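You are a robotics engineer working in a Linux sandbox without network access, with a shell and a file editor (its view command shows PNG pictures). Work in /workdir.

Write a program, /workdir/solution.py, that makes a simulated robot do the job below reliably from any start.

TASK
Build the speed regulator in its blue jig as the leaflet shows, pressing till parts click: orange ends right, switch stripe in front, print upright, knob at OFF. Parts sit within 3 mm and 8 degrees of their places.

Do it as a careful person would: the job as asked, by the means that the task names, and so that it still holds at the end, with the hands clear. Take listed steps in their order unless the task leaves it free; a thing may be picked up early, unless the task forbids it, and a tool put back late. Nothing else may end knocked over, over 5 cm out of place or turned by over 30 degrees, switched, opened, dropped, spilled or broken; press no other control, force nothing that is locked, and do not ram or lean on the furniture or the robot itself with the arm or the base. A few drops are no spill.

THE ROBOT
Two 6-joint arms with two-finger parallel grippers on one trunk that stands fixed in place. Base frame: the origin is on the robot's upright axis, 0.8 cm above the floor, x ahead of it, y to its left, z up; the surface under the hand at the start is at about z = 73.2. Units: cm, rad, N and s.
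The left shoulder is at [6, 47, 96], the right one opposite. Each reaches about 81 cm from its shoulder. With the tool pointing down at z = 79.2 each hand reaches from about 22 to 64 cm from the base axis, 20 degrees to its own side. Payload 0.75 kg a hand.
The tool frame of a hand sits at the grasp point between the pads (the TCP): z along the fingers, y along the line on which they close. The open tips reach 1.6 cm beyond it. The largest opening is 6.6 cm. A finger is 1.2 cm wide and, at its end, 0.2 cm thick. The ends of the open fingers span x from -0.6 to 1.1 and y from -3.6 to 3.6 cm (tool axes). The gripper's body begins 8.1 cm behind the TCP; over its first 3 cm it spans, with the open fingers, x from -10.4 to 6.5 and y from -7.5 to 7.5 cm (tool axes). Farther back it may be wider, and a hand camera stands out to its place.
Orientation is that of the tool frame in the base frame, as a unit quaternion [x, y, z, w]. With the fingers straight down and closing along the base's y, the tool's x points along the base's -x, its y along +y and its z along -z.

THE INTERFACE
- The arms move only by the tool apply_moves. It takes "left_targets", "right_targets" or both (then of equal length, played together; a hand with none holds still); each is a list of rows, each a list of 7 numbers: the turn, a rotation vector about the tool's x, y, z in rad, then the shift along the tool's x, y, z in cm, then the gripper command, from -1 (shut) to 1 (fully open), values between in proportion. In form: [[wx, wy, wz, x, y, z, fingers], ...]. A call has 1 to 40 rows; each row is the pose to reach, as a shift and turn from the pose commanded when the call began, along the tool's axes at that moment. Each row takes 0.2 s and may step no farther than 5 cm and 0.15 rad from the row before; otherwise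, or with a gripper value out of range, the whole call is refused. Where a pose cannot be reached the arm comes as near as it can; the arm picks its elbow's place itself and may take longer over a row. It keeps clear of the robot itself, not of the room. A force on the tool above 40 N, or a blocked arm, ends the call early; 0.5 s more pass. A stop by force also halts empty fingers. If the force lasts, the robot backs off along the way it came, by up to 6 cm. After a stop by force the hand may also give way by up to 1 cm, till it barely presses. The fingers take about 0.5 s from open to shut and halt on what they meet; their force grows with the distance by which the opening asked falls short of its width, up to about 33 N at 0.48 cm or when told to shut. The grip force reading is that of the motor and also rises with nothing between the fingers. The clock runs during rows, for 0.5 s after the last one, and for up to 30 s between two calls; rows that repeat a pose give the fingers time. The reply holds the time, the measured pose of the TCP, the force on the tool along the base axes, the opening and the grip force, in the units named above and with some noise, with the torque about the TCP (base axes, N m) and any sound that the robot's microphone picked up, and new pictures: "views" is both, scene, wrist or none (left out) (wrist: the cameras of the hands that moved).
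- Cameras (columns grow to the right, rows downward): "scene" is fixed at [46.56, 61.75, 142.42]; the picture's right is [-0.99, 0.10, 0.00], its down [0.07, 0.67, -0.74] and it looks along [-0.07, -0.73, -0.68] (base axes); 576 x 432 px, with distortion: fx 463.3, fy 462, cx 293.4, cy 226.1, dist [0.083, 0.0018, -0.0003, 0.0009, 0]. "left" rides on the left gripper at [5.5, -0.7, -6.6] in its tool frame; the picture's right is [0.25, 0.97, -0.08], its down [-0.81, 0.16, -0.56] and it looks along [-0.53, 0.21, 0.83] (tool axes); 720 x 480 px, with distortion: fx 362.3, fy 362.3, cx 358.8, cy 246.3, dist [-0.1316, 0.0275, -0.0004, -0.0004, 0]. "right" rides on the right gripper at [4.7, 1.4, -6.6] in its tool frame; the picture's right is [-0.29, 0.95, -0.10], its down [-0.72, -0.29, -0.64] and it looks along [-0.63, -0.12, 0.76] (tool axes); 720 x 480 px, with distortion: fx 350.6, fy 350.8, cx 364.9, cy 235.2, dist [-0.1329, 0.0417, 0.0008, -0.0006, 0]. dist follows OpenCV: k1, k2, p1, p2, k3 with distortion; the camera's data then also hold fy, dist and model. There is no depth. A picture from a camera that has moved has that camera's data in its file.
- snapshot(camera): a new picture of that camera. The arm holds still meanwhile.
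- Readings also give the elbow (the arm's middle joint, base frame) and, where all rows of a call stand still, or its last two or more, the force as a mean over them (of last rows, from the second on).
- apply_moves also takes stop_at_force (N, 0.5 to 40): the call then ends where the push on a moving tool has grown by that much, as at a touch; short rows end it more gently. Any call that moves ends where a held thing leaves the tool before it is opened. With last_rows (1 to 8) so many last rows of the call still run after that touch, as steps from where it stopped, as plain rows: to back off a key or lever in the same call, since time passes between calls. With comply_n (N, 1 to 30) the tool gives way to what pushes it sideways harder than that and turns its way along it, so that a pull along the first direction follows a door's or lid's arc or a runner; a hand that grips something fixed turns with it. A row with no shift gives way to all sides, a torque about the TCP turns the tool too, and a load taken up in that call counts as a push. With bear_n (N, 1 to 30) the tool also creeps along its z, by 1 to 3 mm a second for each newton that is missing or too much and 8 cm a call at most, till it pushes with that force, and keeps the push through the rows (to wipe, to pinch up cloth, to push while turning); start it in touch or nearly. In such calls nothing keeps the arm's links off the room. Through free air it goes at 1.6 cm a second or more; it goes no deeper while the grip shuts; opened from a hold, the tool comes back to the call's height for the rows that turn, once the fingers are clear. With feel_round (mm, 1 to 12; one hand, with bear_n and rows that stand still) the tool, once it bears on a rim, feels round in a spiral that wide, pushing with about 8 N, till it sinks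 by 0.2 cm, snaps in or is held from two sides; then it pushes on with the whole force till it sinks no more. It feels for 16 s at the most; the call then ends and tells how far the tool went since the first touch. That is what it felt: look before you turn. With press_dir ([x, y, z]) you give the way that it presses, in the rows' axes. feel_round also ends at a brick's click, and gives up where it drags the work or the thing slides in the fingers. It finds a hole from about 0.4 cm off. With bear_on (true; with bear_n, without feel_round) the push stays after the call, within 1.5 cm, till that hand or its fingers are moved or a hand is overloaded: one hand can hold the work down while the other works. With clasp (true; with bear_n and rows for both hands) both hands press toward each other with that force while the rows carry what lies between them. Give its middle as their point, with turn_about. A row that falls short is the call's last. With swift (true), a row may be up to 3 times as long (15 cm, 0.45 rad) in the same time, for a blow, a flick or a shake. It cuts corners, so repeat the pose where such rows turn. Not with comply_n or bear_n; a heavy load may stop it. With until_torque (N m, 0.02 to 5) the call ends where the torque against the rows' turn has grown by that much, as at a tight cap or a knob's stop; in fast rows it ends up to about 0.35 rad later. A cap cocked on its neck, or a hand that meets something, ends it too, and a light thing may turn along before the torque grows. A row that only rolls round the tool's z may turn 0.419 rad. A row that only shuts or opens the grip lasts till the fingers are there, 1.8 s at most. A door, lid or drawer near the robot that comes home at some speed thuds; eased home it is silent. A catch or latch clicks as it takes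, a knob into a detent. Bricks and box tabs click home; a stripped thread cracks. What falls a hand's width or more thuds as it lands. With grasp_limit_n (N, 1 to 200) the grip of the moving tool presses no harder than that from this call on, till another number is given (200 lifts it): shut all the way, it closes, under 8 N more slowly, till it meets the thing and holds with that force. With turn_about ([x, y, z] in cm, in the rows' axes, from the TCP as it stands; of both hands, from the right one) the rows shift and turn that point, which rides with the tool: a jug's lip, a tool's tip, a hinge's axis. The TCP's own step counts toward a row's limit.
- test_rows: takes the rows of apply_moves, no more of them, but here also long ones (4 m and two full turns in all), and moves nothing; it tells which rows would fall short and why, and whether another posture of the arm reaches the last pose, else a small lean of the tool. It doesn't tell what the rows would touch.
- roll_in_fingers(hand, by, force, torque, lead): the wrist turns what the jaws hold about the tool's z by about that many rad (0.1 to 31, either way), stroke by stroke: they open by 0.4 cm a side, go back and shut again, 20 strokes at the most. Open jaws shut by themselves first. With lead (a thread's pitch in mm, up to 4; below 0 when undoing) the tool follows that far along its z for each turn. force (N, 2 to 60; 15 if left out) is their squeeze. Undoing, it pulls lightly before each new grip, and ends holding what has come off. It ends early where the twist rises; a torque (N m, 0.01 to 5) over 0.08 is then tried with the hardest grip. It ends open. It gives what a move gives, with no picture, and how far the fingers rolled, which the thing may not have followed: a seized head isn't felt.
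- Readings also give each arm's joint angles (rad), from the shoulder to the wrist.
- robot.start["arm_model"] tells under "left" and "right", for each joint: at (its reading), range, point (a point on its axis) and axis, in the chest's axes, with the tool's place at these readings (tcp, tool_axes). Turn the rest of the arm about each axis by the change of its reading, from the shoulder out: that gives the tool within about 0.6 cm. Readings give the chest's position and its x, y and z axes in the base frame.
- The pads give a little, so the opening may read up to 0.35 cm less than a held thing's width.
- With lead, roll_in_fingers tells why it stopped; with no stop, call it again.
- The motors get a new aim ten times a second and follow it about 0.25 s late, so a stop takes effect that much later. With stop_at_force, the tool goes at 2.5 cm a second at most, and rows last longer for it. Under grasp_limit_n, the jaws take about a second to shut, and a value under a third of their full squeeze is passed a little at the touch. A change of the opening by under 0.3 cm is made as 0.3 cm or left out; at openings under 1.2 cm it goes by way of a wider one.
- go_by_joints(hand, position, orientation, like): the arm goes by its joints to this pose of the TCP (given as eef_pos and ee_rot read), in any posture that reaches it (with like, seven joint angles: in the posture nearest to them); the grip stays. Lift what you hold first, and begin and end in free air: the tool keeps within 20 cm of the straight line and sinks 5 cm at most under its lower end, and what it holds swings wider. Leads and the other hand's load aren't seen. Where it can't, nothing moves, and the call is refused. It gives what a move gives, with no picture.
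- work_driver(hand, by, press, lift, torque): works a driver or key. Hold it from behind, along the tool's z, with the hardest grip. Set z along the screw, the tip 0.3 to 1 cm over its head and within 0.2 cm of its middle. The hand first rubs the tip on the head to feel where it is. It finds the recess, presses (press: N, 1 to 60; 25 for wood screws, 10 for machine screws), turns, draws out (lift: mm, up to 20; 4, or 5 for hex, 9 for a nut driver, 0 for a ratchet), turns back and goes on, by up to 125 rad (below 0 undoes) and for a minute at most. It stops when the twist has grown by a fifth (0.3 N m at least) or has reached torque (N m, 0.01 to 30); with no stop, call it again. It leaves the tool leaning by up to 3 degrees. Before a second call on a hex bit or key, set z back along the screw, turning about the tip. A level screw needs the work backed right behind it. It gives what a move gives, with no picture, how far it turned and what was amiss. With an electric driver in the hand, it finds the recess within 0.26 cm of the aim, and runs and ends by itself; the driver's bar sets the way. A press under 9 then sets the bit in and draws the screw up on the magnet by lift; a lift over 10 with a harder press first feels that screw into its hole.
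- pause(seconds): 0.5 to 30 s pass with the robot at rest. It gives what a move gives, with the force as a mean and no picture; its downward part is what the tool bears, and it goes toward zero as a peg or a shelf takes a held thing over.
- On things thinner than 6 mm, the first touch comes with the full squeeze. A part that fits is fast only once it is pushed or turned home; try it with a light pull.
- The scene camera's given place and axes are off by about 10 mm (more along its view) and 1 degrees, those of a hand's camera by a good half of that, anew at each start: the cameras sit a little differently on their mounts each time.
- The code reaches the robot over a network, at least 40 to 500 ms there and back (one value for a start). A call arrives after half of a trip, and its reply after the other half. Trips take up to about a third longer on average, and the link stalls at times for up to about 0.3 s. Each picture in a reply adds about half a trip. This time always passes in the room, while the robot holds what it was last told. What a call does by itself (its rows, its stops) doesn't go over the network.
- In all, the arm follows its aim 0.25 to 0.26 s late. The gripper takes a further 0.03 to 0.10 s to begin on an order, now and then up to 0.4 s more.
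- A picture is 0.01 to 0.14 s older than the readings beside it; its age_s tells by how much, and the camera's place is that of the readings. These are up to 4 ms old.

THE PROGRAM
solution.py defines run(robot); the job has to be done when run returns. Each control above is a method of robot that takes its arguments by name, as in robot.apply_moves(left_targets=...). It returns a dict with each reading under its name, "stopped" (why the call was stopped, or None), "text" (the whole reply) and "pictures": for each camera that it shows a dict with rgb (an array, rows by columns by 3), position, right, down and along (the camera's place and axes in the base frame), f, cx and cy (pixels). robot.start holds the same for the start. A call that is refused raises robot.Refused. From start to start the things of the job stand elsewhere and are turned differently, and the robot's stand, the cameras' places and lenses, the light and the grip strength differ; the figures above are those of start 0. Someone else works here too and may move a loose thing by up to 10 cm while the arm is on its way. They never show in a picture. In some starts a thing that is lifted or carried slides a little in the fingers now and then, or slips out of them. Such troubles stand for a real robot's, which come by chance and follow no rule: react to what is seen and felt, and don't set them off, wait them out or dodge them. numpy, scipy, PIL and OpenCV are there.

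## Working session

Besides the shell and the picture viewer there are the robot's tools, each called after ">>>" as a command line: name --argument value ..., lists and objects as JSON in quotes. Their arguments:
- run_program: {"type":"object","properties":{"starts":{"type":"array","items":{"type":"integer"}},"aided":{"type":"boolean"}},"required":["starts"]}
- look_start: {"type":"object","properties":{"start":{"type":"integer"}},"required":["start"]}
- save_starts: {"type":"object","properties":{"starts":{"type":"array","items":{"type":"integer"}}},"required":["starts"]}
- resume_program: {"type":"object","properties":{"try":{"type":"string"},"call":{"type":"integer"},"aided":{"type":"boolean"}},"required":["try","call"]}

Start 0 reads:
time_s: 0.0
left_eef_pos: [33.21, 12.2, 101.67]
left_ee_rot: [0.001, 1.0, 0.004, -0.004]
left_force: [0.4, -0.6, -0.2]
left_wrist_torque: [0.03, -0.01, -0.02]
left_grip_width: 6.6
left_grasp_force: 0.2
left_joint angles: [0.906, 0.297, 0.0, 1.318, 0.002, 1.541, 0.904]
left_elbow: [14.91, 35.58, 123.0]
right_eef_pos: [39.05, -14.93, 97.26]
right_ee_rot: [-0.001, 1.0, -0.005, -0.004]
right_force: [-0.3, -0.2, -0.2]
right_wrist_torque: [0.04, -0.04, -0.01]
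right_grip_width: 6.6
right_grasp_force: 0.0
right_joint angles: [0.771, 0.38, 0.0, 1.339, -0.002, 1.436, 0.77]
right_elbow: [17.89, -35.39, 121.7]
chest position: [0.03, -0.01, 95.99]
chest axes: [[1.0, 0.0, 0.0], [0.0, 1.0, 0.0], [0.0, 0.0, 1.0]]
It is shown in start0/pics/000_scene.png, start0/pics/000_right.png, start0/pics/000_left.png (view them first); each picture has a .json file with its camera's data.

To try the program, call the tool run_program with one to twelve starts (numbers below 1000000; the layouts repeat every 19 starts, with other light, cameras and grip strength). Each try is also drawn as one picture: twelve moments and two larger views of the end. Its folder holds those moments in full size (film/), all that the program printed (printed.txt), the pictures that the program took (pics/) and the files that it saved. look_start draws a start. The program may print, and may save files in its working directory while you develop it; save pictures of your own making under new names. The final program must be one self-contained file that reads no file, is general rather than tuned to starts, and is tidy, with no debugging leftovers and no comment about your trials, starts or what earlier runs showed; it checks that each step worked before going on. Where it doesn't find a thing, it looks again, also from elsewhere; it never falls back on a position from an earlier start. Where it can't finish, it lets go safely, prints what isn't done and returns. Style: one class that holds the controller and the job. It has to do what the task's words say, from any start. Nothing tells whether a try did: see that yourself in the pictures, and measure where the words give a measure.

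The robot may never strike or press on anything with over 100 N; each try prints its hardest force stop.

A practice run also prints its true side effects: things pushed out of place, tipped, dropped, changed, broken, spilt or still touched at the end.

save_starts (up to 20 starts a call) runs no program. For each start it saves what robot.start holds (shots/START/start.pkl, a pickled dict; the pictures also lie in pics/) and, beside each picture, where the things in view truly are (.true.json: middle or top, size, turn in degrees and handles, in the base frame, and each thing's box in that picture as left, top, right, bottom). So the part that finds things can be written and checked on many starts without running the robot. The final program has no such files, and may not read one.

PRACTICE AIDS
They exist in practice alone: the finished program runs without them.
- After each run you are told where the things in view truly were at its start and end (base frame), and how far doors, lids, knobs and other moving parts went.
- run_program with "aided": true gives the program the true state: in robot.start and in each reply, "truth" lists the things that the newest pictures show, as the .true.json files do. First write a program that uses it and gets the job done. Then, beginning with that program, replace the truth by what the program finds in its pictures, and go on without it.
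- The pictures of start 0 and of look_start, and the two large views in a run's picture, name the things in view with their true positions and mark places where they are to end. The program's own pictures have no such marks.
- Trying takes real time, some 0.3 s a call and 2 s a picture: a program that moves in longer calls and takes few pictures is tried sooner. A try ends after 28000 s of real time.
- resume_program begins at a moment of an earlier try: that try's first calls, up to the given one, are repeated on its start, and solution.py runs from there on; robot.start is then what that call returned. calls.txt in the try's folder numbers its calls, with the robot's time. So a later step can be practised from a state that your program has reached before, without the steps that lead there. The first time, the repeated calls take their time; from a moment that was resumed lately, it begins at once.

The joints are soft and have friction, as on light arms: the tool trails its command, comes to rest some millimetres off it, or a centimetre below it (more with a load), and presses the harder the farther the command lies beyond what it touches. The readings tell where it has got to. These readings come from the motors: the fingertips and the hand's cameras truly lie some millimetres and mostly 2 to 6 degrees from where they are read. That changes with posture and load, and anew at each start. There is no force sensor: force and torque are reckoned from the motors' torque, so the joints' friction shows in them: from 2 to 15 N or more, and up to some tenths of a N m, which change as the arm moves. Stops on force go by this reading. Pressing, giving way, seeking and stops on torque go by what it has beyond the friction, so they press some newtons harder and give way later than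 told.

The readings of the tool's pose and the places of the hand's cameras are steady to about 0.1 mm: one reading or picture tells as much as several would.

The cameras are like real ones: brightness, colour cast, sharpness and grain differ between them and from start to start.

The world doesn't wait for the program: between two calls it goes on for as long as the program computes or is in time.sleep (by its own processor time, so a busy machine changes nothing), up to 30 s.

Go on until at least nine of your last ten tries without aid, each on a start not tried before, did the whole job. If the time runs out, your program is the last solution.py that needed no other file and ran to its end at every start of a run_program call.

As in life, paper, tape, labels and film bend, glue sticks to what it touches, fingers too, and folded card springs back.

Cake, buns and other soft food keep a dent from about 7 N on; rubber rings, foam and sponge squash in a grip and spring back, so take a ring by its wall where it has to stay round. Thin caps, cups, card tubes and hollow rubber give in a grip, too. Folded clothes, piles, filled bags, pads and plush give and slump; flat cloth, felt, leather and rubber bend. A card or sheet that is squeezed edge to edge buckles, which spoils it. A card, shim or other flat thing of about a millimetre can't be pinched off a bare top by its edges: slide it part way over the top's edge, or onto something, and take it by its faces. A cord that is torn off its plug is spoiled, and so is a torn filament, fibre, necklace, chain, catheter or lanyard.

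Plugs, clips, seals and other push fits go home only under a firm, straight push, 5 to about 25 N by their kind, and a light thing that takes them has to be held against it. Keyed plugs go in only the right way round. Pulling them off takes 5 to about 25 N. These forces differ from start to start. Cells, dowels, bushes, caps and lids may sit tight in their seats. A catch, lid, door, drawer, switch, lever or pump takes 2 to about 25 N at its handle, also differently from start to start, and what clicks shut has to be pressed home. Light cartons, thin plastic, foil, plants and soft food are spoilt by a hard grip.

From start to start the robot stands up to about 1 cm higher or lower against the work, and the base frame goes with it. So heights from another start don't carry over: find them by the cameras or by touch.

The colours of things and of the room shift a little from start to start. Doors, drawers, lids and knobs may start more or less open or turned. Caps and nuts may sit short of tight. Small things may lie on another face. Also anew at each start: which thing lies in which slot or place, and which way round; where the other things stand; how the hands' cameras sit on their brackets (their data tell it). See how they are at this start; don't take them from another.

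```bash
cd /workdir; ls -laR . | head -50; cat start0/pics/*.json; nproc; python3 -c "import cv2, scipy, numpy; print(cv2.__version__, scipy.__version__, numpy.__version__)"; pip list 2>/dev/null
```

```text
.:
total 16
drwxr-xr-x  4 agent agent 4096 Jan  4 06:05 .
drwxr-xr-x 22 root  root  4096 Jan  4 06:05 ..
drwxr-xr-x  2 agent agent 4096 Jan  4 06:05 pics
drwxr-xr-x  3 agent agent 4096 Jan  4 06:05 start0

./pics:
total 8
drwxr-xr-x 2 agent agent 4096 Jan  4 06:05 .
drwxr-xr-x 4 agent agent 4096 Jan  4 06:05 ..

./start0:
total 12
drwxr-xr-x 3 agent agent 4096 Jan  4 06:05 .
drwxr-xr-x 4 agent agent 4096 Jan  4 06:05 ..
drwxr-xr-x 2 agent agent 4096 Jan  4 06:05 pics

./start0/pics:
total 1164
drwxr-xr-x 2 agent agent   4096 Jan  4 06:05 .
drwxr-xr-x 3 agent agent   4096 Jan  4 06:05 ..
-rw-r--r-- 1 agent agent    275 Jan  1  1970 000_left.json
-rw-r--r-- 1 agent agent 415877 Jan  1  1970 000_left.png
-rw-r--r-- 1 agent agent    276 Jan  1  1970 000_right.json
-rw-r--r-- 1 agent agent 386458 Jan  1  1970 000_right.png
-rw-r--r-- 1 agent agent    272 Jan  1  1970 000_scene.json
-rw-r--r-- 1 agent agent 363702 Jan  1  1970 000_scene.png
{"position": [27.85, 11.34, 108.2], "right": [-0.2454, 0.9649, 0.0936], "down": [0.8195, 0.1549, 0.5517], "along": [0.5179, 0.2121, -0.8288], "f": 362.3, "cx": 358.8, "cy": 246.3, "fy": 362.3, "dist": [-0.1316, 0.0275, -0.0004, -0.0004, 0], "model": "radial", "age_s": 0.041}{"position": [34.44, -13.61, 103.85], "right": [0.2925, 0.9526, 0.084], "down": [0.7222, -0.2776, 0.6336], "along": [0.6268, -0.1247, -0.7692], "f": 350.6, "cx": 364.9, "cy": 235.2, "fy": 350.8, "dist": [-0.1329, 0.0417, 0.0008, -0.0006, 0], "model": "radial", "age_s": 0.025}{"position": [46.56, 61.75, 142.42], "right": [-0.995, 0.0999, 0.0], "down": [0.0675, 0.6728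, -0.7367], "along": [-0.0736, -0.7331, -0.6762], "f": 463.3, "cx": 293.4, "cy": 226.1, "fy": 462.0, "dist": [0.083, 0.0018, -0.0003, 0.0009, 0], "model": "radial", "age_s": 0.034}2
4.12.0 1.16.1 2.3.5
```

View /workdir/start0/pics/000_scene.png

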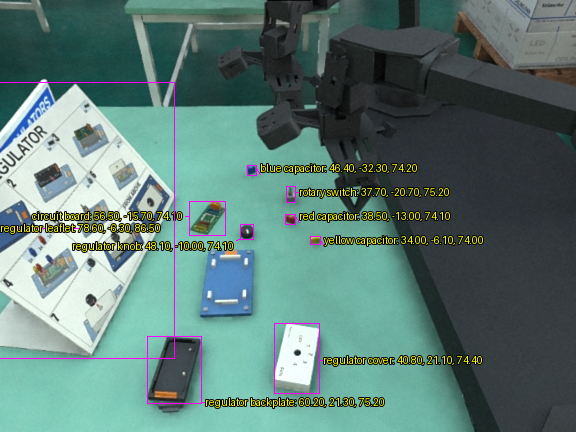

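View /workdir/start0/pics/000_right.png

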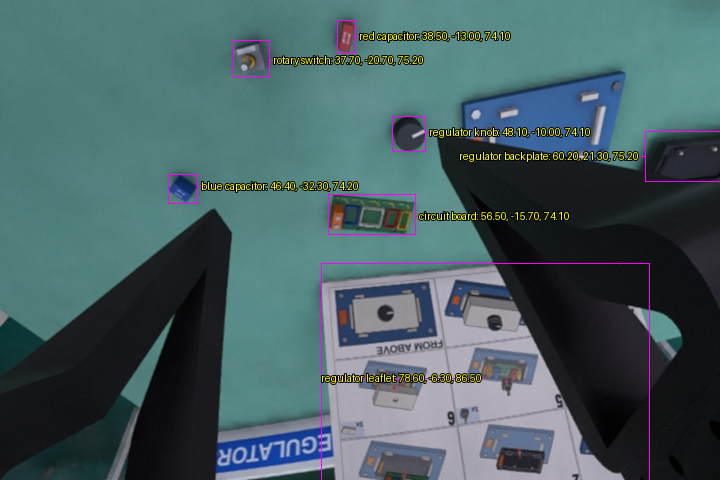

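View /workdir/start0/pics/000_left.png

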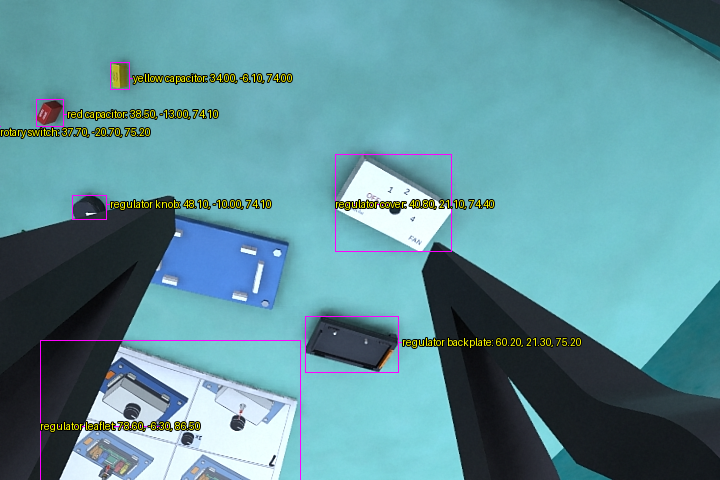

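>>> save_starts --starts '[0,1,2,3,4,5,6,7,8,9,10,11,12,13,14,15,16,17,18]'

```text
shots/0: start.pkl, pics/000_scene.true.json, pics/000_right.true.json, pics/000_left.true.json
shots/1: start.pkl, pics/000_scene.true.json, pics/000_right.true.json, pics/000_left.true.json
shots/2: start.pkl, pics/000_scene.true.json, pics/000_right.true.json, pics/000_left.true.json
shots/3: start.pkl, pics/000_scene.true.json, pics/000_right.true.json, pics/000_left.true.json
shots/4: start.pkl, pics/000_scene.true.json, pics/000_right.true.json, pics/000_left.true.json
shots/5: start.pkl, pics/000_scene.true.json, pics/000_right.true.json, pics/000_left.true.json
shots/6: start.pkl, pics/000_scene.true.json, pics/000_right.true.json, pics/000_left.true.json
shots/7: start.pkl, pics/000_scene.true.json, pics/000_right.true.json, pics/000_left.true.json
shots/8: start.pkl, pics/000_scene.true.json, pics/000_right.true.json, pics/000_left.true.json
shots/9: start.pkl, pics/000_scene.true.json, pics/000_right.true.json, pics/000_left.true.json
shots/10: start.pkl, pics/000_scene.true.json, pics/000_right.true.json, pics/000_left.true.json
shots/11: start.pkl, pics/000_scene.true.json, pics/000_right.true.json, pics/000_left.true.json
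shots/12: start.pkl, pics/000_scene.true.json, pics/000_right.true.json, pics/000_left.true.json
shots/13: start.pkl, pics/000_scene.true.json, pics/000_right.true.json, pics/000_left.true.json
shots/14: start.pkl, pics/000_scene.true.json, pics/000_right.true.json, pics/000_left.true.json
shots/15: start.pkl, pics/000_scene.true.json, pics/000_right.true.json, pics/000_left.true.json
shots/16: start.pkl, pics/000_scene.true.json, pics/000_right.true.json, pics/000_left.true.json
shots/17: start.pkl, pics/000_scene.true.json, pics/000_right.true.json, pics/000_left.true.json
shots/18: start.pkl, pics/000_scene.true.json, pics/000_right.true.json, pics/000_left.true.json
```

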